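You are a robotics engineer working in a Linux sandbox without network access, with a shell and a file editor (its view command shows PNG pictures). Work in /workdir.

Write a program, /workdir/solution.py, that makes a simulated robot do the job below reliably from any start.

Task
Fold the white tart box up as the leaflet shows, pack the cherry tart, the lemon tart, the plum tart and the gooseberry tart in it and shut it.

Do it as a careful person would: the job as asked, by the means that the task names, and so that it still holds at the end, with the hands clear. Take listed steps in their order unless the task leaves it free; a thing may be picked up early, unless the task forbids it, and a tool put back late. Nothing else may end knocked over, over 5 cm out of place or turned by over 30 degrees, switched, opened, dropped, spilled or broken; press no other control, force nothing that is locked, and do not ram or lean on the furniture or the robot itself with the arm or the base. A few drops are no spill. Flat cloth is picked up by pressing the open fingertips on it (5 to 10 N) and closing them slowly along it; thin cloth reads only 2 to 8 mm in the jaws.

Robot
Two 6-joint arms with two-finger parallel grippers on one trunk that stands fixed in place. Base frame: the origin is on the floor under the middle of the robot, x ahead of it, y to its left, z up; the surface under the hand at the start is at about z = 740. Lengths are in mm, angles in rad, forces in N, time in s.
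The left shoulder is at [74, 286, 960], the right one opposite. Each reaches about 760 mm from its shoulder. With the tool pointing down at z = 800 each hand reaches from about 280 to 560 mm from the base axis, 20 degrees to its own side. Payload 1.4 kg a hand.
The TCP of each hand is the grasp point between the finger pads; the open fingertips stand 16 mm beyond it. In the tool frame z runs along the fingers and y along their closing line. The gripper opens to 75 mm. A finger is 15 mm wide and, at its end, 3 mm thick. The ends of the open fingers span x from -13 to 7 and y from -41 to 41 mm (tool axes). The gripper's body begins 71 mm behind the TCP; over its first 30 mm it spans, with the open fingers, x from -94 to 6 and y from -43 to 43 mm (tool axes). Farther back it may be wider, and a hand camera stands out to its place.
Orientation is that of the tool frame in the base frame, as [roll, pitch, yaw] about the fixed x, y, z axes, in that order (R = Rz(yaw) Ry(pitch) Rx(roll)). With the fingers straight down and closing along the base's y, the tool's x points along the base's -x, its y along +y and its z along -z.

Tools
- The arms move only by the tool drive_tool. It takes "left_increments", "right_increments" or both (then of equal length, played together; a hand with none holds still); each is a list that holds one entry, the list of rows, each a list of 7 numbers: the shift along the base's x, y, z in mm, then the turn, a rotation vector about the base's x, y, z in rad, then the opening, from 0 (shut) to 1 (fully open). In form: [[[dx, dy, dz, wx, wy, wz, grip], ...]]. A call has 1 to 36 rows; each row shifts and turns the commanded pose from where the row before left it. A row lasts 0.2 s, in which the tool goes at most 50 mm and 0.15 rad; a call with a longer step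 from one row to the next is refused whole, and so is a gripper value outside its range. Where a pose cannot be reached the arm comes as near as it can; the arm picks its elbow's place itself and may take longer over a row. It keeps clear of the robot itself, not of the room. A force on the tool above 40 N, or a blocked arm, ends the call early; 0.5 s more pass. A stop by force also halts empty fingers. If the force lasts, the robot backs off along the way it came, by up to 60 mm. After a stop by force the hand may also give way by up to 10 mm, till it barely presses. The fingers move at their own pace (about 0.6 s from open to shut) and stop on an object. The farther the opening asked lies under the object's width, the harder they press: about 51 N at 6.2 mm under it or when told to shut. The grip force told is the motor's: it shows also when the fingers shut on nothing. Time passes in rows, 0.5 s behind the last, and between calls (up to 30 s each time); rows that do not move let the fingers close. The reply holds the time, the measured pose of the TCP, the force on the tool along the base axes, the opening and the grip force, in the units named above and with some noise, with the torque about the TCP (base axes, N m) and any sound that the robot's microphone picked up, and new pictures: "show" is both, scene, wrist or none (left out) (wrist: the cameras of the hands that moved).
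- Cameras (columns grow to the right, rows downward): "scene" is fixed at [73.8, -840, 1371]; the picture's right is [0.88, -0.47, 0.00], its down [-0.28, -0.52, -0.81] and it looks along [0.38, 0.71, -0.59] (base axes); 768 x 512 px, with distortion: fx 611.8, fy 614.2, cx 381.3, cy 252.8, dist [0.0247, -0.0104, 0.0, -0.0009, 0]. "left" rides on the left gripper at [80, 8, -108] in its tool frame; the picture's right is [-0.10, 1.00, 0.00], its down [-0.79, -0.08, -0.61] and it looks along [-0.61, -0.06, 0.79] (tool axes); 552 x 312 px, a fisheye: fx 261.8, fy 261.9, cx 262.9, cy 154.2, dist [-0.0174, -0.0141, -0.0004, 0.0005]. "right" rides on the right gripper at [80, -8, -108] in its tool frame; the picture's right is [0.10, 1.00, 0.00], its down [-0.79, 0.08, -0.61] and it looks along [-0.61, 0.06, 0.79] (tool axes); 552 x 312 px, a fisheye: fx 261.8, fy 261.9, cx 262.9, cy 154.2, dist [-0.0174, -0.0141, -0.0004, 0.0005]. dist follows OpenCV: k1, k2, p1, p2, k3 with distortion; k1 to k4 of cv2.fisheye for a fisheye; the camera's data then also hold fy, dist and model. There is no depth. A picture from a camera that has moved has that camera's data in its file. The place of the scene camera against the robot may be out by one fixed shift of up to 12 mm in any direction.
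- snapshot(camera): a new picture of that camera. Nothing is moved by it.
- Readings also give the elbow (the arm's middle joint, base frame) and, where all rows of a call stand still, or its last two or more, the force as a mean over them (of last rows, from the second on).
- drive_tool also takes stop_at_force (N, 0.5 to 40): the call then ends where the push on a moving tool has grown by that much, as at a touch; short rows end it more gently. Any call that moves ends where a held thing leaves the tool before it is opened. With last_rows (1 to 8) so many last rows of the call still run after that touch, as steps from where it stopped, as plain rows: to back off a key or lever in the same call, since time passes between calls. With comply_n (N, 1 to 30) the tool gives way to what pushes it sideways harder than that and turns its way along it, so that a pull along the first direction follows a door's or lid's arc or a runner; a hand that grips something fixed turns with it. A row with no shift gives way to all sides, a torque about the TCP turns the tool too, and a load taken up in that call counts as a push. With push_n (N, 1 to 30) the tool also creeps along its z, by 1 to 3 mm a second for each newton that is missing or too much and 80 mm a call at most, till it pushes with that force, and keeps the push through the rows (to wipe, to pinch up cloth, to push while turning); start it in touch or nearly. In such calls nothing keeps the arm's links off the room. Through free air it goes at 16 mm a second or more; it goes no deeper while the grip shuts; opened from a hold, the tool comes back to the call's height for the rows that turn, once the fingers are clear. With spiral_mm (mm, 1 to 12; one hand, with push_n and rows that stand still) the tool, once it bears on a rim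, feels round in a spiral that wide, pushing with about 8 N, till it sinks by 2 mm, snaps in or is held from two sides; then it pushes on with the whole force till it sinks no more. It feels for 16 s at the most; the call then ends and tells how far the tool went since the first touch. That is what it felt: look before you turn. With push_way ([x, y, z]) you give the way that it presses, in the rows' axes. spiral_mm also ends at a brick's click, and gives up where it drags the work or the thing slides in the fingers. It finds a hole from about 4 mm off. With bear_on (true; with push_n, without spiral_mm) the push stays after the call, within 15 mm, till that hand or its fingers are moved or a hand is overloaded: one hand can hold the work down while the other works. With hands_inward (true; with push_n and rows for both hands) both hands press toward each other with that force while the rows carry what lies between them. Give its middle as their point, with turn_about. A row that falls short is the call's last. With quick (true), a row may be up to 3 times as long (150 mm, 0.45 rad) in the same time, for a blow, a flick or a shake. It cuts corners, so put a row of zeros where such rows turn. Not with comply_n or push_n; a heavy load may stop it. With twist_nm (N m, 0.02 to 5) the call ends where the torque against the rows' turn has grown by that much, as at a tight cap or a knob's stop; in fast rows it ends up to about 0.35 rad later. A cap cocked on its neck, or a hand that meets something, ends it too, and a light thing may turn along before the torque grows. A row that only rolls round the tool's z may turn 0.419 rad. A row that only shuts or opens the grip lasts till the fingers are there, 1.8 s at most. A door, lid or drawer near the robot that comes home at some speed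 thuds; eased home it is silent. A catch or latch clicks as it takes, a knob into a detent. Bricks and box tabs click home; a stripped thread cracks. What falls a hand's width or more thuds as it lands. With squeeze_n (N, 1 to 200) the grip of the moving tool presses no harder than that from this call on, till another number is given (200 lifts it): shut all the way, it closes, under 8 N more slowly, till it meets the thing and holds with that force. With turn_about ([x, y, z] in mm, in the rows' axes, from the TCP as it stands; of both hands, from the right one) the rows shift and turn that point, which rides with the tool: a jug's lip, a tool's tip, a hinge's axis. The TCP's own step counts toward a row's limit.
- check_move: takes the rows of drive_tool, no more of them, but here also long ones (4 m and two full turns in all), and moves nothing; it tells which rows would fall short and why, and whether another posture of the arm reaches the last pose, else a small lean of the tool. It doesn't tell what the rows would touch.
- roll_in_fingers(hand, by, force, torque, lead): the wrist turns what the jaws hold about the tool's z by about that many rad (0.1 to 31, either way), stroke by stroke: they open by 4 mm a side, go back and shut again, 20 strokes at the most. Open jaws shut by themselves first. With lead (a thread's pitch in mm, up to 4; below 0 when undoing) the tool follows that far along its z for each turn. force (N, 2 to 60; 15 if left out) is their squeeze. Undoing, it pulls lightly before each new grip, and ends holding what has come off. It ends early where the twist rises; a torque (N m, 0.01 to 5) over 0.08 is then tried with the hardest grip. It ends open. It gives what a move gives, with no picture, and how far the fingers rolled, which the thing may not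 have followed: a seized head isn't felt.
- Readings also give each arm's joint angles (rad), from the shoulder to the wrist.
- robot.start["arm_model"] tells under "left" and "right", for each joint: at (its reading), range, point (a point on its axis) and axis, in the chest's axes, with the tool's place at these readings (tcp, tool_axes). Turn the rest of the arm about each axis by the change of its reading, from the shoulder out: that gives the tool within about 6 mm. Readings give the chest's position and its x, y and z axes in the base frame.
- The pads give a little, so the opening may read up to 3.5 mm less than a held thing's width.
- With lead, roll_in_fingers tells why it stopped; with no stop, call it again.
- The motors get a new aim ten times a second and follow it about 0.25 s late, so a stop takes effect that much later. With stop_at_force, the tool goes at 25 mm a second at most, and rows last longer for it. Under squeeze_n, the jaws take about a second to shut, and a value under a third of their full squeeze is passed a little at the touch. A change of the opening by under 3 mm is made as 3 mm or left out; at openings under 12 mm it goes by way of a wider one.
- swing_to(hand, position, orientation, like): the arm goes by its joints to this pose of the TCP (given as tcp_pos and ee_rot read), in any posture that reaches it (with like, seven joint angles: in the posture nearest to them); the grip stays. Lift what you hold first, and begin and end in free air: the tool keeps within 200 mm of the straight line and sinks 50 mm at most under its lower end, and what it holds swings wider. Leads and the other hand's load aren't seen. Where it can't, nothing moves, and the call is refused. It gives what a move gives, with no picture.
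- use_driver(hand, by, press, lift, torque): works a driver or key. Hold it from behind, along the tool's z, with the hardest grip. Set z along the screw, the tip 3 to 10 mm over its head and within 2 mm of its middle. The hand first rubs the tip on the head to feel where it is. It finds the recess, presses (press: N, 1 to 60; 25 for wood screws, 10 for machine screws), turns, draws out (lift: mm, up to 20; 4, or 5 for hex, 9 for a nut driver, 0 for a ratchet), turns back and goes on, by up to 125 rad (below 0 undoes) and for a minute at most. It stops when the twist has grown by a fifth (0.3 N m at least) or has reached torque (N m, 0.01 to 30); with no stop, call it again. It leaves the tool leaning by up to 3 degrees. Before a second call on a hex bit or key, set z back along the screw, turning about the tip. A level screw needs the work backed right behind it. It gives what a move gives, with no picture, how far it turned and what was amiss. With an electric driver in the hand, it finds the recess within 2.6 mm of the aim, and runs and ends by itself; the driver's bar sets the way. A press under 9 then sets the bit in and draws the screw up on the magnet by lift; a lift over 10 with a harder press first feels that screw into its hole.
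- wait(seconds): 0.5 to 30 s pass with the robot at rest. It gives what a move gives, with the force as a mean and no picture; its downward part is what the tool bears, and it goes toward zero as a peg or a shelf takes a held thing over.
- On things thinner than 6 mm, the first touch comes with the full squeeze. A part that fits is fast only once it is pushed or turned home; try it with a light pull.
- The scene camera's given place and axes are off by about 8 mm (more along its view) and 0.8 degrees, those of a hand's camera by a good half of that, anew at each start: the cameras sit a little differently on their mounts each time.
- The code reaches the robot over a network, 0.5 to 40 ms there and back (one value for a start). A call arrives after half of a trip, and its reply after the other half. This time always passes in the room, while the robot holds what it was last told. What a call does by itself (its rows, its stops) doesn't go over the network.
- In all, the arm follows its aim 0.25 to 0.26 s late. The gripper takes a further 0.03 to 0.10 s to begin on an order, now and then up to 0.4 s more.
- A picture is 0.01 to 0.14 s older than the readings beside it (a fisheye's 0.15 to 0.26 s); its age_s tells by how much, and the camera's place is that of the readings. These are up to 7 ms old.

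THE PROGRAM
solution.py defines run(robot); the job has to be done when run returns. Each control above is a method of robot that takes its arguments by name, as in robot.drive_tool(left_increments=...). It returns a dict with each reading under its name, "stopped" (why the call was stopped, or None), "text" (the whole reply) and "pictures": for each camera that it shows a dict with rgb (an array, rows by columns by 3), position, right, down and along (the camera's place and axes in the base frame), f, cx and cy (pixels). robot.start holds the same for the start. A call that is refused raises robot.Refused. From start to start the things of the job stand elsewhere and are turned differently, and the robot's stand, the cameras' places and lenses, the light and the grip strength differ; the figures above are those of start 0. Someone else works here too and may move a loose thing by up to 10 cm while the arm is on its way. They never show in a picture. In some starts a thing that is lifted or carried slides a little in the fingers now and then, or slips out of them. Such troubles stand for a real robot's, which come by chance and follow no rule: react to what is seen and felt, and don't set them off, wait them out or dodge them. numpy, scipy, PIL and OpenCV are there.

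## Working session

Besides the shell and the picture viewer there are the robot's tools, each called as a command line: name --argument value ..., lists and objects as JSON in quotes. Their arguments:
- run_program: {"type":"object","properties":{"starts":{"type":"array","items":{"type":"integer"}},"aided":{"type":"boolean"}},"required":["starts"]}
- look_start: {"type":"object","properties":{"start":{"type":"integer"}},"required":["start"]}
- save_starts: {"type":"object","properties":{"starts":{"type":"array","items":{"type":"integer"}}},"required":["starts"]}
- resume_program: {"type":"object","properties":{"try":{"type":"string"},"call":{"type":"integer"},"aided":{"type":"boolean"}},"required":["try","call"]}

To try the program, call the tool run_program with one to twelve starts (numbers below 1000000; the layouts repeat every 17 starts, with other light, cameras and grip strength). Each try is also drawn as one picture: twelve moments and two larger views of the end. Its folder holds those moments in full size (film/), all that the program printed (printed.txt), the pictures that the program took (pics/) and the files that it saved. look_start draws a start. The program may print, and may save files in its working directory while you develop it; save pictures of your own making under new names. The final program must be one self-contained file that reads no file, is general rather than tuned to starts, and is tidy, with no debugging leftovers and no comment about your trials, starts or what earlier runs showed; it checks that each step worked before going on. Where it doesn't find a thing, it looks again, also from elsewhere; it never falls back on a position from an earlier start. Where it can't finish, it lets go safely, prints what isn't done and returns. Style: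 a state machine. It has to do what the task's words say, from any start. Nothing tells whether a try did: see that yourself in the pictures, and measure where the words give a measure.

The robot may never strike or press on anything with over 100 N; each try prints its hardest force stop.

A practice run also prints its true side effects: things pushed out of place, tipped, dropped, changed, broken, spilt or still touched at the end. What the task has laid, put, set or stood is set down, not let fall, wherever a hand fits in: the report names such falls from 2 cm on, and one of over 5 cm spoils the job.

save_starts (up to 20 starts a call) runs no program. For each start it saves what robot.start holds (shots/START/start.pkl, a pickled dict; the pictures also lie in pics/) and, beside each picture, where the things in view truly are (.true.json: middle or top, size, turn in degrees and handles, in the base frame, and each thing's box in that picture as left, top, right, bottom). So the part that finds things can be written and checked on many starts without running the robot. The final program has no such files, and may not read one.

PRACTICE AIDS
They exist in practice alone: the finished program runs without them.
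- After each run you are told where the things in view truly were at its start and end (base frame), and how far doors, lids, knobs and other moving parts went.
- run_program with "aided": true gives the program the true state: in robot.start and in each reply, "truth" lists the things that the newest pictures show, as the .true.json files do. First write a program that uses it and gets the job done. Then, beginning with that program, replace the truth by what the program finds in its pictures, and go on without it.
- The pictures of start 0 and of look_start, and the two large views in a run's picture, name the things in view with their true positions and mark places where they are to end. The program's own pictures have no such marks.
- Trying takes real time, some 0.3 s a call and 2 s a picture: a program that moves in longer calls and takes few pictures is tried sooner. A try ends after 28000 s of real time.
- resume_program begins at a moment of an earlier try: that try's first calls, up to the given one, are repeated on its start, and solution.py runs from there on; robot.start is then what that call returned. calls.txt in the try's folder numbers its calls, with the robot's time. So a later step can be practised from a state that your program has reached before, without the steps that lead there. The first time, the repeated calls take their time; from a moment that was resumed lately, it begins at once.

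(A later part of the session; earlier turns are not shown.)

```bash
cd /workdir/w/src; cat b_see.py
```

```text
# ---------------------------------------------------------------- the carton

CARD = 3.0


def mirrored(half):
    return half + [(-u, v) for u, v in half[::-1]]


def blank():
    """Each panel's parent, the way it points from its crease, and its outline in the flat blank.

    The carton's frame has its origin in the middle of the floor, u across it and v toward the front wall.
    """
    panels = {
        'floor': (None, (0, 0), mirrored([(81.5, -84.8), (81.5, 88.2)])),
        'front': ('floor', (0, 1), mirrored([(81, 88.2), (81, 139.2)])),
        'rim': ('front', (0, 1), mirrored([(80, 139.2), (80, 146.3)])),
        'inner': ('rim', (0, 1), mirrored([(79.5, 146.3), (77, 196.5), (61.5, 196.5), (60, 199.6),
                                           (29.5, 199.6), (28, 196.5)])),
        'back': ('floor', (0, -1), mirrored([(81, -84.8), (81, -135.8)])),
        'lid': ('back', (0, -1), mirrored([(77.5, -135.8), (77.5, -298.8)])),
        'flap': ('lid', (0, -1), mirrored([(73, -298.8), (61.3, -342.3)]))}
    for name, s in (('near', -1), ('far', 1)):
        side = name + ' side'
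        for part, parent, out, outline in (
                (' side', 'floor', (s, 0), [(81.5, 85), (133.6, 85), (133.6, -81.3), (81.5, -81.3)]),
                (' front ear', side, (0, 1), [(84, 85), (84, 145.5), (122.3, 145.5), (132, 126), (132, 85)]),
                (' back ear', side, (0, -1), [(84, -81.3), (84, -139.3), (122, -139.3), (131.7, -119), (131.7, -81.3)]),
                (' wing', 'lid', (s, 0), [(77.5, -292), (121.3, -275.3), (121.3, -189), (110, -168), (101, -156.5),
                                          (92, -147.5), (84, -143.3), (77.5, -141.5)])):
            panels[name + part] = parent, out, [(s * u, v) for u, v in outline]
    return panels


class Panel:
    def __init__(self, name, parent, out, outline):
        self.name, self.index, self.parent = name, INDEX[name], INDEX.get(parent)
        self.outline = np.c_[outline, np.zeros(len(outline))]
        self.out = vec(*out, 0)
        self.hinge = self.outline[0]
        self.axis = np.cross(self.out, Z)
        self.length = ((self.outline - self.hinge) @ self.out).max()
        self.chain = {self.index} | (PANELS[parent].chain if parent else set())

    def holds(self, spots):
        a = self.outline[:, None]
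        b = np.roll(a, -1, 0)
        u, v = spots[:, 0], spots[:, 1]
        cut = a[..., 0] + (v - a[..., 1]) * (b[..., 0] - a[..., 0]) / (b[..., 1] - a[..., 1] + 1e-12)
        return (((a[..., 1] > v) != (b[..., 1] > v)) & (u < cut)).sum(0) % 2 == 1


INDEX = {name: i for i, name in enumerate(blank())}
PANELS = {}
for _name, _spec in blank().items():
    PANELS[_name] = Panel(_name, *_spec)
FOLDS = list(PANELS.values())[1:]
MOVES = np.array([[i in p.chain for i in range(len(PANELS))] for p in PANELS.values()], float)
CUT, CREASE, SLOT = range(3)


def panel_frames(angles):
    """Turn and shift that take each panel from the flat blank to its place at these fold angles."""
    R, t = np.tile(np.eye(3), (len(PANELS), 1, 1)), np.tile(Z * CARD / 2, (len(PANELS), 1))
    for p in FOLDS:
        R[p.index] = R[p.parent] @ turn(p.axis, angles[p.index])
        t[p.index] = t[p.parent] + (R[p.parent] - R[p.index]) @ p.hinge
    return R, t


def edge_marks(step=7.0):
    """Spots along all cuts, creases and slots: panel, kind, place, direction and outward normal."""
    marks = [(0, SLOT, s * u, 82, 0, *X, *Y) for s in (-1, 1) for u in range(33, 58, 6)]
    for p in PANELS.values():
        ends = np.roll(p.outline, -1, 0)
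        sense = np.sign(np.cross(p.outline, ends)[:, 2].sum())
        for a, b in zip(p.outline, ends):
            n = round(np.linalg.norm(b - a) / step)
            for x in (a + (b - a) * (k + 0.5) / n for k in range(n)):
                if not any(c.parent == p.index and abs((x - c.hinge) @ c.out) < 0.1
                           and (x - c.outline[0]) @ (x - c.outline[-1]) < 0 for c in FOLDS):
                    creased = p.parent is not None and abs((x - p.hinge) @ p.out) < 0.1
                    marks.append((p.index, CREASE if creased else CUT, *x, *unit(b - a),
                                  *np.cross(unit(b - a), Z) * sense))
    marks = np.array(marks)
    return marks[:, 0].astype(int), marks[:, 1].astype(int), marks[:, 2:5], marks[:, 5:8], marks[:, 8:]


OWNER, KIND, SPOT, ALONG, OUTWARD = edge_marks()
PARENT = np.array([p.parent or 0 for p in PANELS.values()])[OWNER]


def first_hit(frames, eye, spots):
    """For rays from the eye through the spots: the panel met first (or -1), and how far on, the spot being at 1."""
    depth, who = np.full(len(spots), np.inf), np.full(len(spots), -1)
    for p, R, t in zip(PANELS.values(), *frames):
        e, d = (eye - t) @ R, (spots - eye) @ R
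        k = (np.sign(e[2]) * CARD / 2 - e[2]) / np.where(np.abs(d[:, 2]) < 1e-9, 1e-9, d[:, 2])
        hit = (k > 0) & (k < depth) & p.holds(e + k[:, None] * d)
        depth[hit], who[hit] = k[hit], p.index
    return who, depth


# ---------------------------------------------------------------- pictures

OUTLINE, OVERLAP, GROOVE, BEND, RAW = range(5)
EDGE_NOISE = vec(0.6, 1.2, 1.0, 1.5, 0.8)
FINGER_ENDS = np.array([vec(6, -40, 17), vec(6, 40, 17)])
Edges = namedtuple('Edges', 'mark spot look place across pixel normal worth')


class View:
    """A picture from a hand's fisheye camera; `spheres` wrap the arms, in the camera's frame."""

    def __init__(self, picture, spheres):
        self.rgb = picture['rgb']
        self.focal, self.centre = vec(picture['f'], picture['fy']), vec(picture['cx'], picture['cy'])
        self.dist = picture['dist']
        log = np.log(cv2.GaussianBlur(self.rgb.astype(np.float32), (0, 0), 0.7) + 4)
        self.tint = log[..., :2] - log[..., 1:]
        lum, warm, red = log.mean(2), self.tint.sum(2), self.tint[..., 0]
        bright = lum > np.percentile(lum, 88)
        lum = lum - np.median(lum[bright])
        warm, red = (a - np.percentile(a[bright], 30) for a in (warm, red))
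        self.light, self.blue = np.exp(lum), np.exp(lum - warm / 2)
        self.card = np.clip((0.52 - warm) / 0.25, 0, 1) * np.clip((lum + 1.35) / 0.3, 0, 1)
        rays = self.rays(np.dstack(np.meshgrid(np.arange(lum.shape[1]), np.arange(lum.shape[0]))))
        covered = lambda more: (rays @ spheres[:, :3].T > np.sqrt(
            ((spheres[:, :3] ** 2).sum(1) - (spheres[:, 3] + more) ** 2).clip(0))).any(2)
        dark = ((lum < -0.6) & covered(14) | (lum < -1.35)) & (warm < 0.3) & (red < 0.4) | covered(-3)
        dark = cv2.morphologyEx(np.uint8(dark), cv2.MORPH_OPEN, np.ones((5, 5)))
        self.hidden = np.float32(cv2.dilate(dark, np.ones((7, 7))))

    def spread(self, angle):
        k, a = self.dist, np.minimum(angle * angle, 2.6)
        return 1 + a * (k[0] + a * (k[1] + a * (k[2] + a * k[3])))

    def project(self, c):
        r = np.hypot(c[..., 0], c[..., 1]) + 1e-9
        angle = np.arctan2(r, c[..., 2])
        return c[..., :2] * (angle * self.spread(angle) / r)[..., None] * self.focal + self.centre

    def rays(self, pixels):
        m = (pixels - self.centre) / self.focal
        angle = r = np.linalg.norm(m, axis=-1, keepdims=True) + 1e-9
        for _ in range(8):
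            angle = r / self.spread(angle)
        return np.concatenate([m * np.sin(angle) / r, np.cos(angle)], -1)

    @staticmethod
    def sample(image, pixels, outside=0):
        grid = np.float32(pixels).reshape(-1, pixels.shape[-2], 2)
        return cv2.remap(np.float32(image), grid, None, cv2.INTER_LINEAR,
                         borderValue=outside).reshape(pixels.shape[:-1])

    def finger_end(self, guess):
        """The pixel of a dark fingertip's end, if it stands against something light."""
        x0, y0 = int(guess[0]) - 30, int(guess[1]) - 32
        patch = cv2.resize(np.float32(self.rgb[y0:y0 + 75, x0:x0 + 60, 0]), None, fx=4, fy=4,
                           interpolation=cv2.INTER_CUBIC)
        dark = np.percentile(patch[-40:], 15)
        level = dark * 1.3 + 5
        for _ in range(2):
            mask = cv2.morphologyEx(np.uint8(patch < level), cv2.MORPH_OPEN, np.ones((5, 5)))
            count, labels, stats, _ = cv2.connectedComponentsWithStats(mask)
            k = 1 + np.argmax(stats[1:, 4]) if count > 1 else 0
            top = stats[k, 1]
            if top < 24:
                return None
            x = np.nonzero(labels[top:top + 8] == k)[1].mean()
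            behind = np.median(patch[top - 20:top - 8, max(int(x) - 10, 0):int(x) + 10])
            level = (dark + behind) / 2
        end = vec(x0 + (x + 0.5) / 4 - 0.5, y0 + top / 4 - 0.5)
        return end if behind > 2 * dark and self.card[int(end[1]) - 5, int(end[0])] > 0.7 else None

    def edges(self, R, eye, angles, in_picture=True):
        """The carton's edges that a camera with axes R at `eye` (both in the carton's frame) should show."""
        frames = panel_frames(angles)
        placed = lambda v: np.einsum('nij,nj->ni', frames[0][OWNER], v)
        dot = lambda a, b: (a * b).sum(1)
        along, outward, face = placed(ALONG), placed(OUTWARD), frames[0][OWNER][:, :, 2]
        place = placed(SPOT) + frames[1][OWNER]
        ray = unit(place - eye)
        across = unit(np.cross(along, ray))
        across *= np.sign(dot(across, outward))[:, None]
        inside = dot(ray, face) < 0
        inside &= (KIND != CREASE) | (dot(ray, frames[0][PARENT][:, :, 2]) < 0)
        corner = (KIND == CREASE) * np.tan(np.radians(angles[OWNER].clip(0, 100)) / 2)
        lip = np.where(inside, CARD / 2, -CARD / 2)[:, None] * (Z - corner[:, None] * OUTWARD)
        place = place + placed(lip)
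        far = np.linalg.norm(place - eye, axis=1)
        depth = first_hit(frames, eye, place - 0.6 * outward)[1]
        seen = (1 - depth) * far < 3 + CARD / np.maximum(np.abs(dot(ray, face)), 0.15)
        step = across * far[:, None] / self.focal[0]
        behind, depth = first_hit(frames, eye, place + 2 * step)
        free = (behind < 0) & (first_hit(frames, eye, place + 5 * step)[0] < 0)
        flat = (np.abs(angles[OWNER]) < 17) | (KIND == SLOT)
        raw = (KIND == CUT) & (-dot(ray, outward) * CARD * self.focal[0] / far > 1.2)
        over_table = place[:, 2] < -260 * ray[:, 2]
        look = np.select([free & over_table, free, raw, KIND == CUT, flat], [OUTLINE, OVERLAP, RAW, OVERLAP, GROOVE], BEND)
        seen &= free | (look != OVERLAP) | ((depth - 1) * far > 6) & (behind >= 0)
        seen &= (look != RAW) | ((depth - 1) * far > 5)
        seen &= np.abs(dot(ray, along)) < 0.95
        pixel = self.project((place - eye) @ R)
        tangent = self.project((place + along - eye) @ R) - pixel
        worth = np.minimum(np.linalg.norm(tangent, axis=1), 1) * np.where(np.abs(dot(ray, face)) < 0.12, 0.3, 1)
        normal = unit(tangent)[:, ::-1] * (-1, 1)
        normal *= np.sign(dot(self.project((place + across - eye) @ R) - pixel, normal))[:, None]
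        if in_picture:
            seen &= self.sample(self.hidden, pixel, 1) < 0.5
        return Edges(*(a[seen] for a in (np.arange(len(seen)), SPOT + lip, look, place, across, pixel, normal, worth)))

    def evidence(self, edges, reach):
        """Up to four offsets across each edge at which the picture shows such an edge, and how clearly."""
        line = edges.pixel[:, None] + np.arange(-reach - 4, reach + 5)[:, None] * edges.normal[:, None]
        aside = (edges.normal[:, ::-1] * (2, -2))[:, None]

        def profile(image, outside=0):
            values = sum(self.sample(image, line + j * aside, outside) for j in (-1, 0, 1)) / 3
            return lambda j: values[:, 4 + j:values.shape[1] - 4 + j]
        light, blue, card, hidden = profile(self.light), profile(self.blue), profile(self.card), profile(self.hidden, 1)
        level = np.maximum(light(-2), light(2)) + 1e-3
        drop = (light(-1) - light(1)) / level
        outline = ((blue(-1) - blue(1)) / (blue(-2) + 1e-3)).clip(0) * (card(-3) - card(3)).clip(0, 1) / 0.15
        overlap = np.maximum(np.abs(drop) * np.maximum(card(-3), card(3)) / 0.06, outline)
        groove = (np.minimum(light(-4), light(4)) - light(0)).clip(0) / level * np.minimum(card(-4), card(4)) / 0.05
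        raw = drop.clip(0) * card(-3) / 0.15
        sign = np.choose(edges.look[:, None], [outline, overlap, groove, np.maximum(overlap, groove), raw])
        sign *= hidden(0) < 0.1
        a, b, c = sign[:, :-2], sign[:, 1:-1], sign[:, 2:]
        peaks = np.where((b > a) & (b >= c), b, 0)
        best = np.argsort(-peaks, 1)[:, :4]
        a, b, c, peaks = (np.take_along_axis(x, best, 1) for x in (a, b, c, peaks))
        offset = best + 1 - reach + 0.5 * (a - c) / np.minimum(a - 2 * b + c, -1e-6)
        return offset.clip(-reach, reach), np.tanh(peaks) ** 2

    def fit(self, R0, eye0, angles0, spread, unsure=()):
        """Fits the camera's turn and shift and the fold angles, whose prior covariance is `spread`.

        Gives the change, the information that the picture holds, the edges and how well each was matched.
        """
        y, prior = np.zeros(len(spread)), np.linalg.inv(spread)
        for reach in (40, 20, 10, 6, 4):
            R, eye, angles = rot(y[:3]) @ R0, eye0 + y[3:6], angles0 + y[6:]
            edges = self.edges(R, eye, angles)
            if len(edges.mark) < 10:
                return 0 * y, 0 * prior, edges, np.zeros(len(edges.mark))
            offset, clarity = self.evidence(edges, reach)
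            clarity[MOVES[OWNER[edges.mark]][:, list(unsure)].any(1)] = 0
            slope = np.stack([((self.project((edges.place + d - eye) @ R) - edges.pixel) * edges.normal).sum(1)
                              for d in np.eye(3) / 10], 1) * 10
            J = np.c_[-np.cross(edges.place - eye, slope), -slope, MOVES[OWNER[edges.mark]]]
            J[:, 6] = 0
            for p, Rp, tp in zip(FOLDS, *(f[1:] for f in panel_frames(angles))):
                swing = np.cross(Rp @ p.axis, edges.place - Rp @ p.hinge - tp)
                J[:, 6 + p.index] *= np.radians((swing * slope).sum(1))
            step, doubt = np.zeros(len(y)), np.sqrt(np.einsum('ni,ij,nj->n', J, spread, J))
            for width in reach * vec(0.6, 0.45, 0.35, 0.25, 0.2):
                sigma = np.hypot(EDGE_NOISE[edges.look], np.minimum(width, doubt))
                miss = offset - (J @ step)[:, None]
                odds = clarity * np.exp(-0.5 * (miss / sigma[:, None]) ** 2)
                weight = odds.sum(1) / (odds.sum(1) + 0.08) / sigma ** 2 / 3
                miss = (odds * miss).sum(1) / (odds.sum(1) + 1e-9)
                info = J.T @ (J * weight[:, None])
                step = step + np.linalg.solve(info + prior, J.T @ (weight * miss) - prior @ (y + step))
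            y = y + step
        return y, info, edges, (clarity * (np.abs(offset - (J @ step)[:, None]) < 2)).max(1)


# ---------------------------------------------------------------- keeping track

ARM_DOUBT = np.r_[[0.04] * 6, [0.002] * 3, [0.004] * 3, [0.01] * 3, [4.5] * 3]
BOX, ANGLES = 36, 42
GOOD_FIT = 0.56


class Tracker:
    """A Kalman filter over the arms' errors, the carton's pose and its fold angles.

    An arm's errors are its joints' offsets, their play, and the turn and shift of its camera on the mount.
    What a step left open waits for the next picture: `ranges` of single folds, and `guesses` at several together.
    """

    def __init__(self, arms, start):
        self.arms = arms
        self.origin, self.R = vec(420, 50, TABLE), np.eye(3)
        self.angles = np.zeros(len(PANELS))
        self.P = np.diag(np.r_[ARM_DOUBT, ARM_DOUBT, [1e-4] * 3, [0.3] * 3, [0.3] * len(PANELS)] ** 2)
        self.ranges, self.guesses = {}, []
        self.last_q = {h: arms[h].q for h in HANDS}
        self.fingers_seen = dict.fromkeys(HANDS, 0)
        self.mount = {}
        for h in HANDS:
            arm, p = arms[h], start['pictures'][h]
            axes = Rotation.from_matrix(np.array([p['right'], p['down'], p['along']]).T).as_matrix()
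            self.mount[h] = arm.axes.T @ axes, arm.axes.T @ (p['position'] - arm.tcp)

    def __getitem__(self, name):
        return self.angles[INDEX[name]]

    @property
    def yaw(self):
        return np.degrees(np.arctan2(self.R[1, 0], self.R[0, 0]))

    def at(self, *spot):
        return self.origin + self.R @ np.hstack(spot)

    def placed(self, name, spot, folds=()):
        """Where a spot of the flat blank lies, and how its panel is turned, with some folds set to other angles."""
        angles = self.angles.copy()
        for fold, angle in dict(folds).items():
            angles[INDEX[fold]] = angle
        R, t = (f[INDEX[name]] for f in panel_frames(angles))
        return self.at(R @ spot + t), self.R @ R

    def outlines(self):
        return [self.origin + (p.outline @ R.T + t) @ self.R.T
                for p, R, t in zip(PANELS.values(), *panel_frames(self.angles))]

    def marks(self):
        R, t = panel_frames(self.angles)
        return self.origin + (np.einsum('nij,nj->ni', R[OWNER], SPOT) + t[OWNER]) @ self.R.T

    def moved(self, shift, twist):
        """The carton as it would lie after a shift and a twist."""
        twin = copy.copy(self)
        twin.origin, twin.R = self.origin + shift, turn(Z, twist) @ self.R
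        return twin

    def gap(self, spheres, skipped):
        """The least distance from a hand's hull to the panels that stand up."""
        least = np.inf
        local = (spheres - self.origin) @ self.R
        for p, R, t in zip(PANELS.values(), *panel_frames(self.angles)):
            if p.name not in skipped and (p.outline @ R[2] + t[2]).max() > 10:
                c = (local - t) @ R
                away = np.linalg.norm(c - c.clip(p.outline.min(0), p.outline.max(0)), axis=-1)
                least = min(least, (away - HULL_RADIUS + 10 * (HULL[:, 5] != 0)).min())
        return least

    def expect(self, name, angle, doubt, between=None):
        i = ANGLES + INDEX[name]
        self.angles[INDEX[name]] = angle
        self.P[i] = self.P[:, i] = 0
        self.P[i, i] = doubt ** 2
        if between:
            self.ranges[name] = between

    def loosen(self, shift=0.0, yaw=0.0, folds=0.0):
        self.P[BOX:, BOX:] += np.diag(np.r_[0, 0, np.radians(yaw), shift, shift, 0, [folds] * len(PANELS)] ** 2)

    def camera_in_tool(self, hand):
        (axes, eye), errors = self.mount[hand], self.arms[hand].errors
        return rot(errors[12:15]) @ axes, eye + errors[15:]

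    def camera(self, hand):
        """The camera's axes and place in the base frame."""
        arm = self.arms[hand]
        tcp, R = arm.forward(arm.true_joints())[:2]
        axes, eye = self.camera_in_tool(hand)
        return R @ axes, tcp + R @ eye

    def local(self, hand):
        axes, eye = self.camera(hand)
        return self.R.T @ axes, self.R.T @ (eye - self.origin)

    def arms_from(self, hand):
        """The spheres that wrap both arms, as this hand's camera has them before it."""
        axes, eye = self.camera(hand)
        spheres = [np.c_[a.hull(a.true_joints(), a.opening), HULL_RADIUS] for a in self.arms.values()]
        spheres += [np.r_[a.forward(a.true_joints())[0] - 8 * Z, 33] for a in self.arms.values() if a.holding]
        spheres = np.vstack(spheres)
        spheres[:, :3] = (spheres[:, :3] - eye) @ axes
        return spheres[np.linalg.norm(spheres[:, :3], axis=1) > spheres[:, 3] + 45]

    def correct(self, change):
        for k, h in enumerate(HANDS):
            self.arms[h].errors += change[18 * k:18 * k + 18]
        self.R = rot(change[BOX:BOX + 3]) @ self.R
        self.origin = self.origin + change[BOX + 3:ANGLES]
        self.angles = self.angles + change[ANGLES:]

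    def forget_play(self, hand):
        """The play in the joints is drawn anew, the more so the farther the arm has gone."""
        arm, k = self.arms[hand], 18 * HANDS.index(hand)
        play = slice(k + 6, k + 12)
        keep = 0.97 * np.exp(-np.linalg.norm(arm.q - self.last_q[hand]) / 0.8)
        self.last_q[hand] = arm.q
        arm.errors[6:12] *= keep
        self.P[play] *= keep
        self.P[:, play] *= keep
        self.P[play, play] += (1 - keep ** 2) * np.diag(ARM_DOUBT[6:12] ** 2)

    def see_fingers(self, hand, view):
        """Ties the camera to the fingertips, where both show clearly."""
        if self.fingers_seen[hand] >= 3 or self.arms[hand].opening < OPEN - 1:
            return
        axes, eye = self.camera_in_tool(hand)
        show = lambda d: view.project((FINGER_ENDS - eye - d[3:]) @ rot(d[:3]) @ axes).ravel()
        expected = show(np.zeros(6))
        ends = [view.finger_end(p) for p in expected.reshape(2, 2)]
        if any(e is None for e in ends):
            return
        H, k = np.zeros((4, len(self.P))), 18 * HANDS.index(hand)
        H[:, k + 12:k + 18] = np.array([show(d) - expected for d in np.eye(6) / 1000]).T * 1000
        miss, S = np.ravel(ends) - expected, H @ self.P @ H.T + np.eye(4) * 0.7 ** 2
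        if miss @ np.linalg.solve(S, miss) < 16:
            gain = self.P @ H.T @ np.linalg.inv(S)
            self.correct(gain @ miss)
            self.P -= gain @ S @ gain.T
            self.fingers_seen[hand] += 1

    def sensitivity(self, hand):
        """How the camera's pose in the carton's frame, and the fold angles, follow from the state."""
        arm, k = self.arms[hand], 18 * HANDS.index(hand)
        _, R, points, axes = arm.forward(arm.true_joints())
        eye = self.camera(hand)[1]
        H = np.zeros((6 + len(PANELS), len(self.P)))
        H[:6, k:k + 6] = H[:6, k + 6:k + 12] = np.r_[axes.T, np.cross(axes, eye - points).T]
        H[:3, k + 12:k + 15] = H[3:6, k + 15:k + 18] = R
        H[:6, BOX:ANGLES] = -np.eye(6)
        H[3:6, BOX:BOX + 3] = -np.cross(np.eye(3), eye - self.origin).T
        H[:3], H[3:6] = self.R.T @ H[:3], self.R.T @ H[3:6]
        H[6:, ANGLES:] = np.eye(len(PANELS))
        return H

    def scan(self, hand, view):
        """Tries each doubtful fold through its range of angles, and keeps the one that the picture bears out."""
        H = self.sensitivity(hand)
        R, eye = self.local(hand)
        y = view.fit(R, eye, self.angles, H @ self.P @ H.T, unsure=[INDEX[name] for name in self.ranges])[0]
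        R, eye = rot(y[:3]) @ R, eye + y[3:6]
        for name, (low, high) in self.ranges.items():
            i, angles, scores = INDEX[name], self.angles + y[6:], {}
            for angles[i] in np.arange(low, high + 1, 3.0):
                edges = view.edges(R, eye, angles)
                offset, clarity = view.evidence(edges, 6)
                match = (clarity * np.exp(-0.5 * (offset / 2.5) ** 2)).max(1)
                scores[angles[i]] = np.where(edges.look == OUTLINE, match - 0.5, (match - 0.3) / 2).sum()
            self.expect(name, max(scores, key=scores.get), 3)

    def trial(self, hand, view, guess):
        """Fits the carton to a picture; gives the share of its edges that match, and the new state and covariance."""
        for name, (angle, doubt) in guess.items():
            self.expect(name, angle, doubt)
        if self.ranges:
            self.scan(hand, view)
        H = self.sensitivity(hand)
        S = H @ self.P @ H.T
        y, info, edges, matched = view.fit(*self.local(hand), self.angles, S)
        faint = (edges.look != OUTLINE) | (view.sample(view.card, edges.pixel + 4 * edges.normal) > 0.5)
        worth = edges.worth * np.where(faint, 0.5, 1) * (edges.look != GROOVE)
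        ways = [worth * (np.abs(ALONG[edges.mark, k]) > 0.6) for k in (0, 1)]
        gain = self.P @ H.T @ np.linalg.inv(S)
        P = self.P - gain @ (S - np.linalg.inv(np.linalg.inv(S) + info)) @ gain.T
        return min((w @ matched + 1.2) / (w.sum() + 3) for w in ways), self.angles.copy(), gain @ y, (P + P.T) / 2

    def see_carton(self, hand, view):
        """Takes in the best fit of the carton to a picture, if it is good enough."""
        before, trials = (self.angles, self.P), []
        for guess in self.guesses or [{}]:
            self.angles, self.P = (a.copy() for a in before)
            trials.append(self.trial(hand, view, guess))
        share, self.angles, change, self.P = max(trials, key=lambda trial: trial[0])
        if share < GOOD_FIT:
            self.angles, self.P = before
            return False
        self.correct(change)
        self.ranges, self.guesses = {}, []
        return True

    def search(self, views, reach, twist, step=10.0):
        """Moves the carton to where, within this reach and twist, its outline best parts light from dark."""
        shifts = np.arange(-reach, reach + 1, step)
        shifts = np.array([vec(u, v, 0) for u in shifts for v in shifts])
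        twists = np.arange(-twist, twist + 1, 4.0)
        score = np.zeros((len(twists), len(shifts)))
        for hand, view in views.items():
            R, eye = self.local(hand)
            edges = view.edges(R, eye, self.angles, in_picture=False)
            pick = np.flatnonzero(edges.look == OUTLINE)[::3]
            spots = np.r_[edges.place[pick] - 12 * edges.across[pick], edges.place[pick] + 12 * edges.across[pick]]
            lightness = cv2.blur((2 * view.card - 1) * (1 - view.hidden), (5, 5))
            for row, angle in zip(score, twists):
                seen = view.sample(lightness, view.project(((spots @ turn(Z, angle).T - eye) @ R)[None]
                                                           + (shifts @ R)[:, None]))
                row += np.minimum(seen[:, :len(pick)], -seen[:, len(pick):]).sum(1)
        i, j = np.unravel_index(np.argmax(score), score.shape)
        self.origin, self.R = self.at(shifts[j]), self.R @ turn(Z, twists[i])
        self.loosen(shift=10, yaw=3)
```

```bash
cd /workdir/runs; cat 079_start9/log.txt | cut -c1-170; ls -la --time-style=full-iso 079_start*/log.txt 079_start*/film.png | cut -c30-
```

```text
#0 t0 find the things
    #5 l q0.90 (418 7 y17) d(+1 -6 +1.0)
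    #5 r q0.93 (418 7 y17) d(+12 +1 +2.7)
    #12 r q0.91 (418 7 y17) d(+14 +3 +2.6)
    #16 r q0.93 (418 7 y17) d(+14 +3 +2.5)
    #23 l q0.91 (418 7 y17) d(+12 +5 +2.6)
    #27 l q0.92 (418 7 y17) d(+13 +6 +2.3)
    #42 find_tarts  c(310 282)d(+3 +10) l(462 352)d(+4 +12) p(360 -312)d(+20 +2) g(522 -455)d(+24 +10)
#42 t53 raise a side
    goal [380.   5. 740.] edge 176.0 in way ['plum']
    room 24 near side(left,60,180,5,38)
    #49 l q0.75 (418 7 y17) d(+14 +6 +2.0)
#56 t80 raise a side
    #58 l q0.72 (416 7 y18) d(+16 +8 +1.6) NS=6/7
#63 t94 raise a side
    #65 l q0.65 (417 7 y18) d(+14 +8 +1.2) NS=21/24
#72 t110 raise a side
    #74 l q0.61 (418 7 y17) d(+15 +8 +2.1) NS=32/35
#83 t153 raise a side
    #85 l q0.63 (419 8 y17) d(+16 +8 +2.2) NS=78/78
#85 t154 bring the carton within reach
    room 40 (plum,right,-2,5,75) (plum,right,-20,5,75)
    #92 spot_tart  c(310 282)d(+3 +10) l(462 352)d(+4 +12) g(522 -455)d(+24 +10) p(358 -309)d(+18 +6)
    #94 spot_tart  c(310 282)d(+3 +10) l(462 352)d(+4 +12) g(522 -455)d(+24 +10) p(346 -282)d(+24 -20)
#94 t167 bring the carton within reach
    room 40 (plum,right,4,5,75) (plum,right,-20,5,75)
    #98 spot_tart  c(310 282)d(+3 +10) l(462 352)d(+4 +12) g(522 -455)d(+24 +10) p(338 -257)d(+16 +5)
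#98 t170 bring the carton within reach
    room 40 (plum,right,9,5,75) (plum,right,-20,5,75)
    #100 spot_tart  c(310 282)d(+3 +10) l(462 352)d(+4 +12) g(522 -455)d(+24 +10) p(338 -256)d(+16 +6)
    #103 spot_tart  c(310 282)d(+3 +10) l(462 352)d(+4 +12) g(522 -455)d(+24 +10) p(342 -256)d(+20 +6)
    grip [-7.1  0.1  8.4] w44.9
    #125 spot_tart  c(310 282)d(+3 +10) l(462 352)d(+4 +12) g(522 -455)d(+24 +10) p(392 -421)d(+20 +7)
#125 t196 bring the carton within reach
    room 40 (near side,left,15,180,0)
    #132 l q0.77 (419 8 y17) d(+15 +10 +1.8)
    #140 l q0.75 (366 -2 y-1) d(+15 +8 +1.3)
#140 t220 raise the far side
    room 19 far side(left,60,180,5,38)
    #144 l q0.66 (366 -2 y-1) d(+16 +9 +1.3)
#151 t243 raise the far side
    #153 l q0.71 (368 -2 y-1) d(+12 +8 +0.4) FS=4/1
#161 t261 raise the far side
    #163 l q0.67 (366 -2 y-1) d(+14 +8 +1.0) FS=13/15
#171 t277 raise the far side
    #173 l q0.61 (364 -2 y-1) d(+13 +9 +1.4) FS=29/30
#182 t321 raise the far side
    #184 l q0.75 (362 -3 y-1) d(+13 +9 +1.7) FS=71/70
#193 t362 raise the far side
    #195 l q0.74 (361 -3 y0) d(+12 +8 +0.9) FS=81/79
#195 t363 raise the near side
#195 t363 fold in the far back ear
    room 40 (left,170,-35,5,-15,12) far back ear(right,1,26,87,0)
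    #199 l q0.81 (361 -3 y0) d(+14 +8 +0.9)
    #205 r q0.73 (361 -3 y0) d(+16 +10 +1.3)
    #215 r q0.91 (361 -4 y0) d(+15 +12 +0.9) FBE=91/91
#215 t421 fold in the far front ear
    room 40 (right,-230,70,5,0,12) far front ear(left,-1,14,87,0)
    #222 r q0.91 (361 -4 y0) d(+15 +11 +1.3)
    #228 l q0.70 (361 -4 y0) d(+16 +11 +1.1)
    #238 l q0.82 (361 -4 y0) d(+17 +12 +1.4) FFE=91/90
#238 t484 fold in the near back ear
    room 22 (left,170,0,5,-15,12) near back ear(right,1,26,78,0)
    #245 l q0.86 (361 -4 y0) d(+18 +10 +1.4)
    #251 r q0.84 (361 -4 y0) d(+17 +12 +1.2)
    #261 r q0.79 (361 -4 y0) d(+14 +11 +1.1) NBE=91/92
#261 t547 fold in the near front ear
    room 15 (right,-230,70,5,15,12) near front ear(left,-1,26,78,0)
    #268 r q0.87 (361 -4 y0) d(+16 +11 +1.2)
    #274 l q0.86 (361 -4 y0) d(+17 +9 +1.0) FS=?/83
    #284 l q0.69 (359 -4 y0) d(+16 +12 +1.5) NS=78/75 NFE=91/91
#284 t613 crease the inner wall
    room 18 rim(left,-10,0,5,38)
    #291 l q0.82 (359 -4 y0) d(+17 +11 +1.4)
#297 t662 crease the inner wall
    #299 l q0.78 (360 -3 y0) d(+16 +8 +1.3) in=11/7
#308 t703 crease the inner wall
    #310 l q0.76 (366 -9 y2) d(+15 +9 +1.6) ri=5/2 in=20/21
#319 t745 crease the inner wall
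    room 24 rim(left,-10,0,20,38)
    #321 l q0.75 (368 -12 y3) d(+19 +10 +1.9) ri=9/4 in=30/34
#330 t789 crease the inner wall
    #332 l q0.84 (365 -14 y1) d(+18 +10 +1.9) ri=10/8 in=74/75 NS=79/79
#332 t790 raise the front wall
    room 22 (right,-30,35,20,28,15) (inner,left,14,5,0,62)
    #339 r q0.84 (365 -14 y1) d(+18 +11 +1.8)
    #345 l q0.65 (365 -14 y1) d(+17 +11 +1.8)
    #355 l q0.68 (366 -12 y1) d(+16 +11 +1.8) fr=28/30 ri=7/9 in=58/59
#355 t844 lock the front wall
    room 23 (right,-30,0,20,15,17) (left,-50,-5)
    #362 r q0.86 (366 -12 y1) d(+16 +11 +1.7)
    #368 l q0.61 (366 -12 y1) d(+16 +11 +1.7)
    #401 >>  heard: click, click
    #404 l q0.83/0.42/0.39/0.42/0.37/0.65/0.71 (368 -9 y1) d(+15 +10 +1.1) fr=90/89 ri=78/81 in=101/99 NS=89/90 FS=89/89
#404 t907 fold the far wing
    room 20 far wing(right,-208,0,5,38)
    #411 r q0.89 (368 -9 y1) d(+16 +9 +1.0)
#419 t937 fold the far wing
    #421 r q0.87 (368 -9 y0) d(+14 +9 +2.1) FW=5/4
#429 t954 fold the far wing
    #431 r q0.89 (368 -9 y0) d(+15 +8 +2.0) FW=18/23
    #438 >> stopped in row 21 (right hand): the arm was blocked (hand on something outside); the commanded pose is now the measured one 
#442 t975 fold the far wing
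    #444 r q0.86 (364 -5 y-2) d(+15 +7 +2.1) FW=37/39
#453 t1018 fold the far wing
    #455 r q0.80 (363 -4 y-2) d(+17 +7 +1.6) FBE=90/88 FW=88/85
#455 t1019 fold the near wing
    room 27 near wing(right,-258,180,5,38)
    #459 r q0.68 (363 -4 y-2) d(+19 +9 +1.7)
#467 t1045 fold the near wing
    #469 r q0.75 (362 -4 y-2) d(+17 +9 +1.7)
#475 t1061 fold the near wing
    #477 r q0.77 (361 -4 y-2) d(+18 +10 +1.5) NW=16/18
#485 t1077 fold the near wing
    #487 r q0.71 (362 -3 y-2) d(+18 +12 +2.1) NW=37/38
#493 t1118 fold the near wing
    #495 r q0.83 (362 -3 y-2) d(+20 +10 +1.5) NW=90/92 FW=88/88
#495 t1119 fold the flap
    room 30 flap(right,-40,0,5,38)
    #499 r q0.87 (362 -3 y-2) d(+19 +9 +1.7)
#506 t1141 fold the flap
    #508 r q0.90 (361 -4 y-2) d(+16 +11 +2.2) fl=16/17
#516 t1157 fold the flap
    #518 r q0.88 (361 -4 y-2) d(+17 +10 +2.1) fl=37/38
#526 t1173 fold the flap
    #528 r q0.88 (361 -4 y-2) d(+18 +10 +2.0) fl=42/43 NBE=90/89
#533 t1187 fold the flap
    #535 r q0.86 (362 -4 y-2) d(+16 +10 +2.1)
#535 t1188 crease the back wall
    room 17 (left,20,0,20,-28,15) (near wing,right,-232,5,47,66)
    #542 l q0.88 (362 -4 y-2) d(+17 +10 +2.0)
    #548 r q0.79 (362 -4 y-2) d(+16 +10 +2.0)
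    #557 r q0.63 (362 -5 y-2) d(+14 +10 +3.0) ba=?/24 li=6/4 NW=87/85
#557 t1241 raise the lid
    room 7 (left,45,-70,5,-28,15) (right,5)
    #564 l q0.68 (362 -5 y-2) d(+18 +10 +2.4) ri=78/84
    #570 >>  the left forearm leant on something, up to 4 N
    #580 l q0.73/0.72/0.74/0.74 (362 -2 y-2) d(+18 +12 +1.9) ri=78/84 ba=43/43
    #580 count_packed  c(310 282)d(+3 +10) l(462 352)d(+4 +12) g(522 -455)d(+24 +10) p(392 -421)d(+20 +7)
#580 t1311 pack the tarts
    room 21 (gooseberry,right,71,5,75) (gooseberry,right,-30,5,64)
    #587 spot_tart  c(310 282)d(+3 +10) l(462 352)d(+4 +12) p(392 -421)d(+20 +7) g(528 -454)d(+30 +10)
    #592 spot_tart  c(310 282)d(+3 +10) l(462 352)d(+4 +12) p(392 -421)d(+20 +7) g(526 -456)d(+28 +10)
    #603 r q0.69 (362 -2 y-2) d(+18 +12 +1.8) li=?/9
    grip [-3.  0.  0.] w44.9
    #622 l q0.65 (362 -2 y-2) d(+17 +13 +1.8)
    #622 count_packed  c(310 282)d(+3 +10) l(462 352)d(+4 +12) p(392 -421)d(+20 +7) G(349 35)d(+17 +12)in(-31 24 z12)
#622 t1379 pack the tarts
    room 21 (lemon,left,7,5,75) (lemon,left,-150,5,64)
    #626 spot_tart  c(310 282)d(+3 +10) p(392 -421)d(+20 +7) l(464 359)d(+6 +18) G(349 35)d(+17 +12)in(-31 24 z12)
    #631 spot_tart  c(310 282)d(+3 +10) p(392 -421)d(+20 +7) l(465 358)d(+6 +17) G(349 35)d(+17 +12)in(-31 24 z12)
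    #639 l q0.77 (362 -2 y-2) d(+17 +12 +1.8)
    grip [-9.3 -0.4  4.6] w44.1
    #655 l q0.70 (362 -2 y-2) d(+17 +13 +1.8)
    #655 count_packed  c(310 282)d(+3 +10) p(392 -421)d(+20 +7) L(417 36)d(+16 +12)in(38 27 z12) G(348 35)d(+16 +12)in(-31 24 z12)
#655 t1418 pack the tarts
    room 17 (plum,right,-20,5,75) (plum,right,45,5,64)
    #662 spot_tart  c(310 282)d(+3 +10) p(398 -419)d(+26 +9) L(417 36)d(+16 +12)in(38 27 z12) G(348 35)d(+16 +12)in(-31 24 z12)
    #667 spot_tart  c(310 282)d(+3 +10) p(398 -418)d(+26 +10) L(417 36)d(+16 +12)in(38 27 z12) G(348 35)d(+16 +12)in(-31 24 z12)
    #676 r q0.71 (362 -2 y-2) d(+17 +12 +1.9) li=13/12
    grip [-10.8  -0.1   8.7] w44.9
    #695 l q0.62 (362 -2 y-2) d(+17 +13 +1.9)
    #695 count_packed  c(310 282)d(+3 +10) L(417 36)d(+16 +12)in(38 27 z12) P(346 -33)d(+19 +10)in(-33 -42 z12) G(349 35)d(+17 +12)in(-31 24 z12)
#695 t1476 pack the tarts
    room 19 (cherry,left,-54,18,75) (cherry,left,-45,18,64)
    #699 spot_tart  c(314 286)d(+6 +13) L(417 36)d(+16 +12)in(38 27 z12) P(346 -33)d(+19 +10)in(-33 -42 z12) G(349 35)d(+17 +12)in(-31 24 z12)
    #704 spot_tart  c(314 285)d(+7 +12) L(417 36)d(+16 +12)in(38 27 z12) P(346 -33)d(+19 +10)in(-33 -42 z12) G(349 35)d(+17 +12)in(-31 24 z12)
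    #712 l q0.69 (362 -2 y-2) d(+17 +12 +1.9)
    grip [-3.  0.  0.] w44.1
    #728 l q0.59 (363 -2 y-2) d(+16 +13 +1.9)
    #728 count_packed  C(415 -28)d(+18 +14)in(35 -39 z12) L(417 36)d(+16 +12)in(37 27 z12) P(346 -33)d(+18 +10)in(-33 -42 z12) G(348 35)d(+16 +12)in(-32 24 z12)
#728 t1517 shut the lid
    room 30 (left,90,-25,0) (right,20)
    room 40 (left,5)
    #732 l q0.67 (363 -2 y-2) d(+17 +12 +1.9)
    #769 l q0.88/0.35/0.33/0.32/0.32 (364 -2 y-2) d(+17 +10 +2.3) ba=?/87 li=84/83 fl=92/92 NW=88/88
#769 t1574 press the lid home
    room 40 (left,0,20)
    #773 l q0.86 (364 -2 y-2) d(+18 +9 +2.0)
#781 t1613 press the lid home
    room 40 (left,0,20)
    #783 l q0.83/0.86/0.88 (364 -2 y-2) d(+17 +9 +1.8) in=101/102 li=93/91 fl=87/86
END #791 t1628 (364 -2 y-2) d(+17 +9 +1.8) fr=90/88 ri=78/83 in=101/102 ba=?/89 li=93/91 fl=87/86 NS=89/91 NFE=90/94 NBE=?/91 NW=88/88 FS=?/89 FFE=90/93 FBE=?/91 FW=88/89
409 1970-01-01 00:00:00.000000000 +0000 079_start11/film.png
102 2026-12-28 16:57:17.105625340 +0000 079_start11/log.txt
481 1970-01-01 00:00:00.000000000 +0000 079_start13/film.png
721 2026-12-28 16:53:13.473616435 +0000 079_start13/log.txt
992 1970-01-01 00:00:00.000000000 +0000 079_start14/film.png
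347 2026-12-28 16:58:11.597627331 +0000 079_start14/log.txt
389 1970-01-01 00:00:00.000000000 +0000 079_start9/film.png
699 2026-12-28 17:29:40.113696355 +0000 079_start9/log.txt
```

```bash
cd /workdir/runs; head -60 079_start14/log.txt | cut -c1-150; echo; head -62 079_start11/log.txt | cut -c1-150
```

```text
#0 t0 find the things
    #5 l q0.89 (415 47 y-10) d(-4 -4 -3.4)
    #5 r q0.89 (415 47 y-10) d(-1 -4 -2.3)
    #12 r q0.86 (415 47 y-10) d(-2 -6 -2.3)
    #16 r q0.93 (415 47 y-10) d(-3 -9 -1.9)
    #23 l q0.91 (415 47 y-10) d(-5 -7 -1.6)
    #27 l q0.87 (415 47 y-10) d(-4 -8 -1.7)
    #42 find_tarts  c(445 438)d(+6 -4) l(545 370)d(+2 -4) g(630 -320)d(-10 -12) p(320 -370)d(-12 -11)
#42 t55 raise a side
    goal [380.   5. 740.] edge 212.0 in way ['plum']
    room 23 near side(left,60,180,5,38)
    #49 l q0.73 (415 47 y-10) d(-4 -8 -1.7)
#54 t82 raise a side
    room 26 near side(right,-60,0,20,38)
    #61 r q0.82 (414 47 y-10) d(-3 -9 -1.6) NS=5/6
#66 t111 raise a side
    #68 r q0.78 (412 47 y-10) d(-4 -9 -1.4) NS=14/15
#76 t127 raise a side
    #78 r q0.86 (412 47 y-10) d(-2 -10 -1.6) NS=29/30
#87 t172 raise a side
    #89 r q0.79 (432 47 y-9) d(-3 -12 -1.7) NS=46/47
#96 t214 raise a side
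    #98 r q0.85 (432 47 y-9) d(-2 -10 -1.6) NS=79/78
#98 t215 bring the carton within reach
    room 40 (plum,right,-15,5,75) (plum,right,-24,5,75)
    #102 spot_tart  c(445 438) l(545 370)d(+2 -4) g(630 -320)d(-10 -12) p(320 -366)d(-12 -8)
    #107 spot_tart  c(445 438) l(545 370)d(+2 -4) g(630 -320)d(-10 -12) p(322 -364)d(-10 -6)
    grip [-5.   1.2  8.2] w45.2
    #130 spot_tart  c(445 438) l(545 370)d(+2 -4) g(630 -320)d(-10 -12) p(380 -444)d(-12 -6)
#130 t250 bring the carton within reach
    room 40 (near side,left,15,180,-15)
    #137 l q0.59 (432 47 y-9) d(-2 -8 -1.5)
    #149 l q0.62 (386 14 y2) d(-4 -7 -1.9)
#149 t277 raise the far side
    room 19 far side(left,60,180,5,38)
    #153 l q0.75 (386 14 y2) d(-4 -4 -1.5)
#159 t298 raise the far side
    #161 l FAIL0.50 (388 15 y1) d(-6 -5 -0.5) FS=6/13!
    #161 l FAIL0.50 (388 15 y1) d(-6 -15 -0.5) FS=6/13!
    UPSET in look < crease < raise_side < advance
#162 t301 find the carton again
    #167 l q0.85 (388 15 y1) d(-5 -4 -0.3) FS=?/5
    #167 r q0.91 (388 15 y1) d(-5 -5 -0.5)
#167 t306 raise the far side
    #174 l q0.69 (388 15 y1) d(-4 -5 -0.5)
#182 t334 raise the far side
    #184 l FAIL0.42 (388 15 y1) d(-4 -5 -0.5) FS=15/16
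    #184 l FAIL0.42 (388 15 y1) d(-4 -15 -0.5)
    UPSET in look < crease < raise_side < advance
#185 t337 find the carton again
    #190 l q0.88 (388 15 y1) d(-4 -4 -0.3)
    #190 r q0.91 (388 15 y1) d(-4 -5 -0.5)
#190 t343 raise the far side
    #197 l FAIL0.43 (388 15 y1) d(-4 -5 -0.5)
    #197 l FAIL0.50 (388 15 y1) d(-4 -5 -0.5)
    UPSET in look < crease < raise_side < advance
#198 t356 find the carton again
    #203 l q0.87 (388 15 y1) d(-3 -4 -0.4)
    #203 r q0.91 (388 15 y1) d(-4 -4 -0.6)
#203 t361 raise the far side

#0 t0 find the things
    #5 l q0.92 (456 35 y3) d(-6 -1 -3.4)
    #5 r q0.90 (456 35 y3) d(+6 +4 -0.8)
    #12 r q0.90 (456 35 y3) d(+8 +4 -0.2)
    #16 r q0.82 (456 35 y3) d(+9 +3 +0.2)
    #23 l q0.92 (456 35 y3) d(+7 +6 +0.4)
    #27 l q0.88 (456 35 y3) d(+6 +7 +0.4)
    #42 find_tarts  c(392 452)d(+0 +10) g(400 -405)d(+7 +1) p(550 -395)d(+15 +8) l(625 312)d(+2 +12)
#42 t56 raise a side
    goal [391.   5. 740.] edge 314.0 in way []
    room 22 near side(left,60,180,5,38)
    #49 l q0.72 (456 35 y3) d(+6 +7 +0.4)
#57 t84 raise a side
    room 23 near side(left,60,180,20,38)
    #59 l q0.80 (456 35 y3) d(+7 +9 +1.0) NS=15/17
#67 t101 raise a side
    room 23 near side(left,60,180,20,33)
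    #69 l q0.78 (456 35 y3) d(+7 +8 +0.7) NS=29/31
#78 t145 raise a side
    #80 l q0.74 (475 32 y1) d(+7 +10 +0.8) NS=40/42
#80 t146 raise a side
    room 21 near side(left,60,0,-20,33)
    #84 l q0.88 (475 32 y1) d(+7 +7 +1.0)
#93 t197 raise a side
    #95 l q0.82 (477 32 y1) d(+7 +8 +0.6) NS=74/74
#95 t198 bring the carton within reach
    room 40 (near side,left,15,180,-15)
    #99 l q0.74 (477 32 y1) d(+5 +9 +0.4)
    #111 l q0.59 (386 0 y0) d(+7 +7 +0.1)
#111 t223 raise the far side
    room 18 far side(left,60,180,5,38)
    #115 l q0.58 (386 0 y0) d(+7 +8 +0.3)
#123 t246 raise the far side
    #125 l q0.61 (388 0 y0) d(+5 +7 -0.3) FS=12/12
    #129 >> stopped in row 13 (left hand): the arm was blocked (hand on something outside); the commanded pose is now the measured one 
#134 t263 raise the far side
    #136 l FAIL0.51 (383 -5 y0) d(+10 +12 -0.3) FS=28/30
    #136 l FAIL0.51 (383 -5 y0) d(+10 +12 -0.3)
    UPSET in look < crease < raise_side < advance
#137 t266 find the carton again
    #142 l q0.91 (383 -5 y0) d(+6 +8 +0.6)
    #142 r q0.88 (383 -5 y0) d(+5 +6 +0.3)
#142 t271 raise the far side
    #149 l FAIL0.53 (383 -5 y0) d(+5 +6 +0.3)
    #149 l FAIL0.52 (383 -5 y0) d(+5 -4 +0.3)
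    UPSET in look < crease < raise_side < advance
#150 t285 find the carton again
    #155 l q0.90 (383 -5 y0) d(+5 +7 +0.4)
    #155 r q0.88 (383 -5 y0) d(+5 +7 +0.3)
#155 t290 raise the far side
    #162 l FAIL0.52 (383 -5 y0) d(+5 +7 +0.3)
    #162 l FAIL0.52 (383 -5 y0) d(+5 -3 +0.3)
    UPSET in look < crease < raise_side < advance
#163 t303 find the carton again
    #168 l q0.91 (383 -5 y0) d(+6 +7 +0.4)
    #168 r q0.87 (383 -5 y0) d(+5 +7 +0.3)
#168 t308 raise the far side
    #175 l FAIL0.55 (383 -5 y0) d(+5 +7 +0.3)
    #175 l q0.57 (383 -5 y0) d(+6 +6 +0.0)
    #182 >> stopped in row 24 (left hand): the held thing left the tool; the commanded pose is now the measured one 
#187 t341 raise the far side
    #189 l FAIL0.42 (371 -12 y1) d(+17 +13 -1.0) FS=64/74!
```

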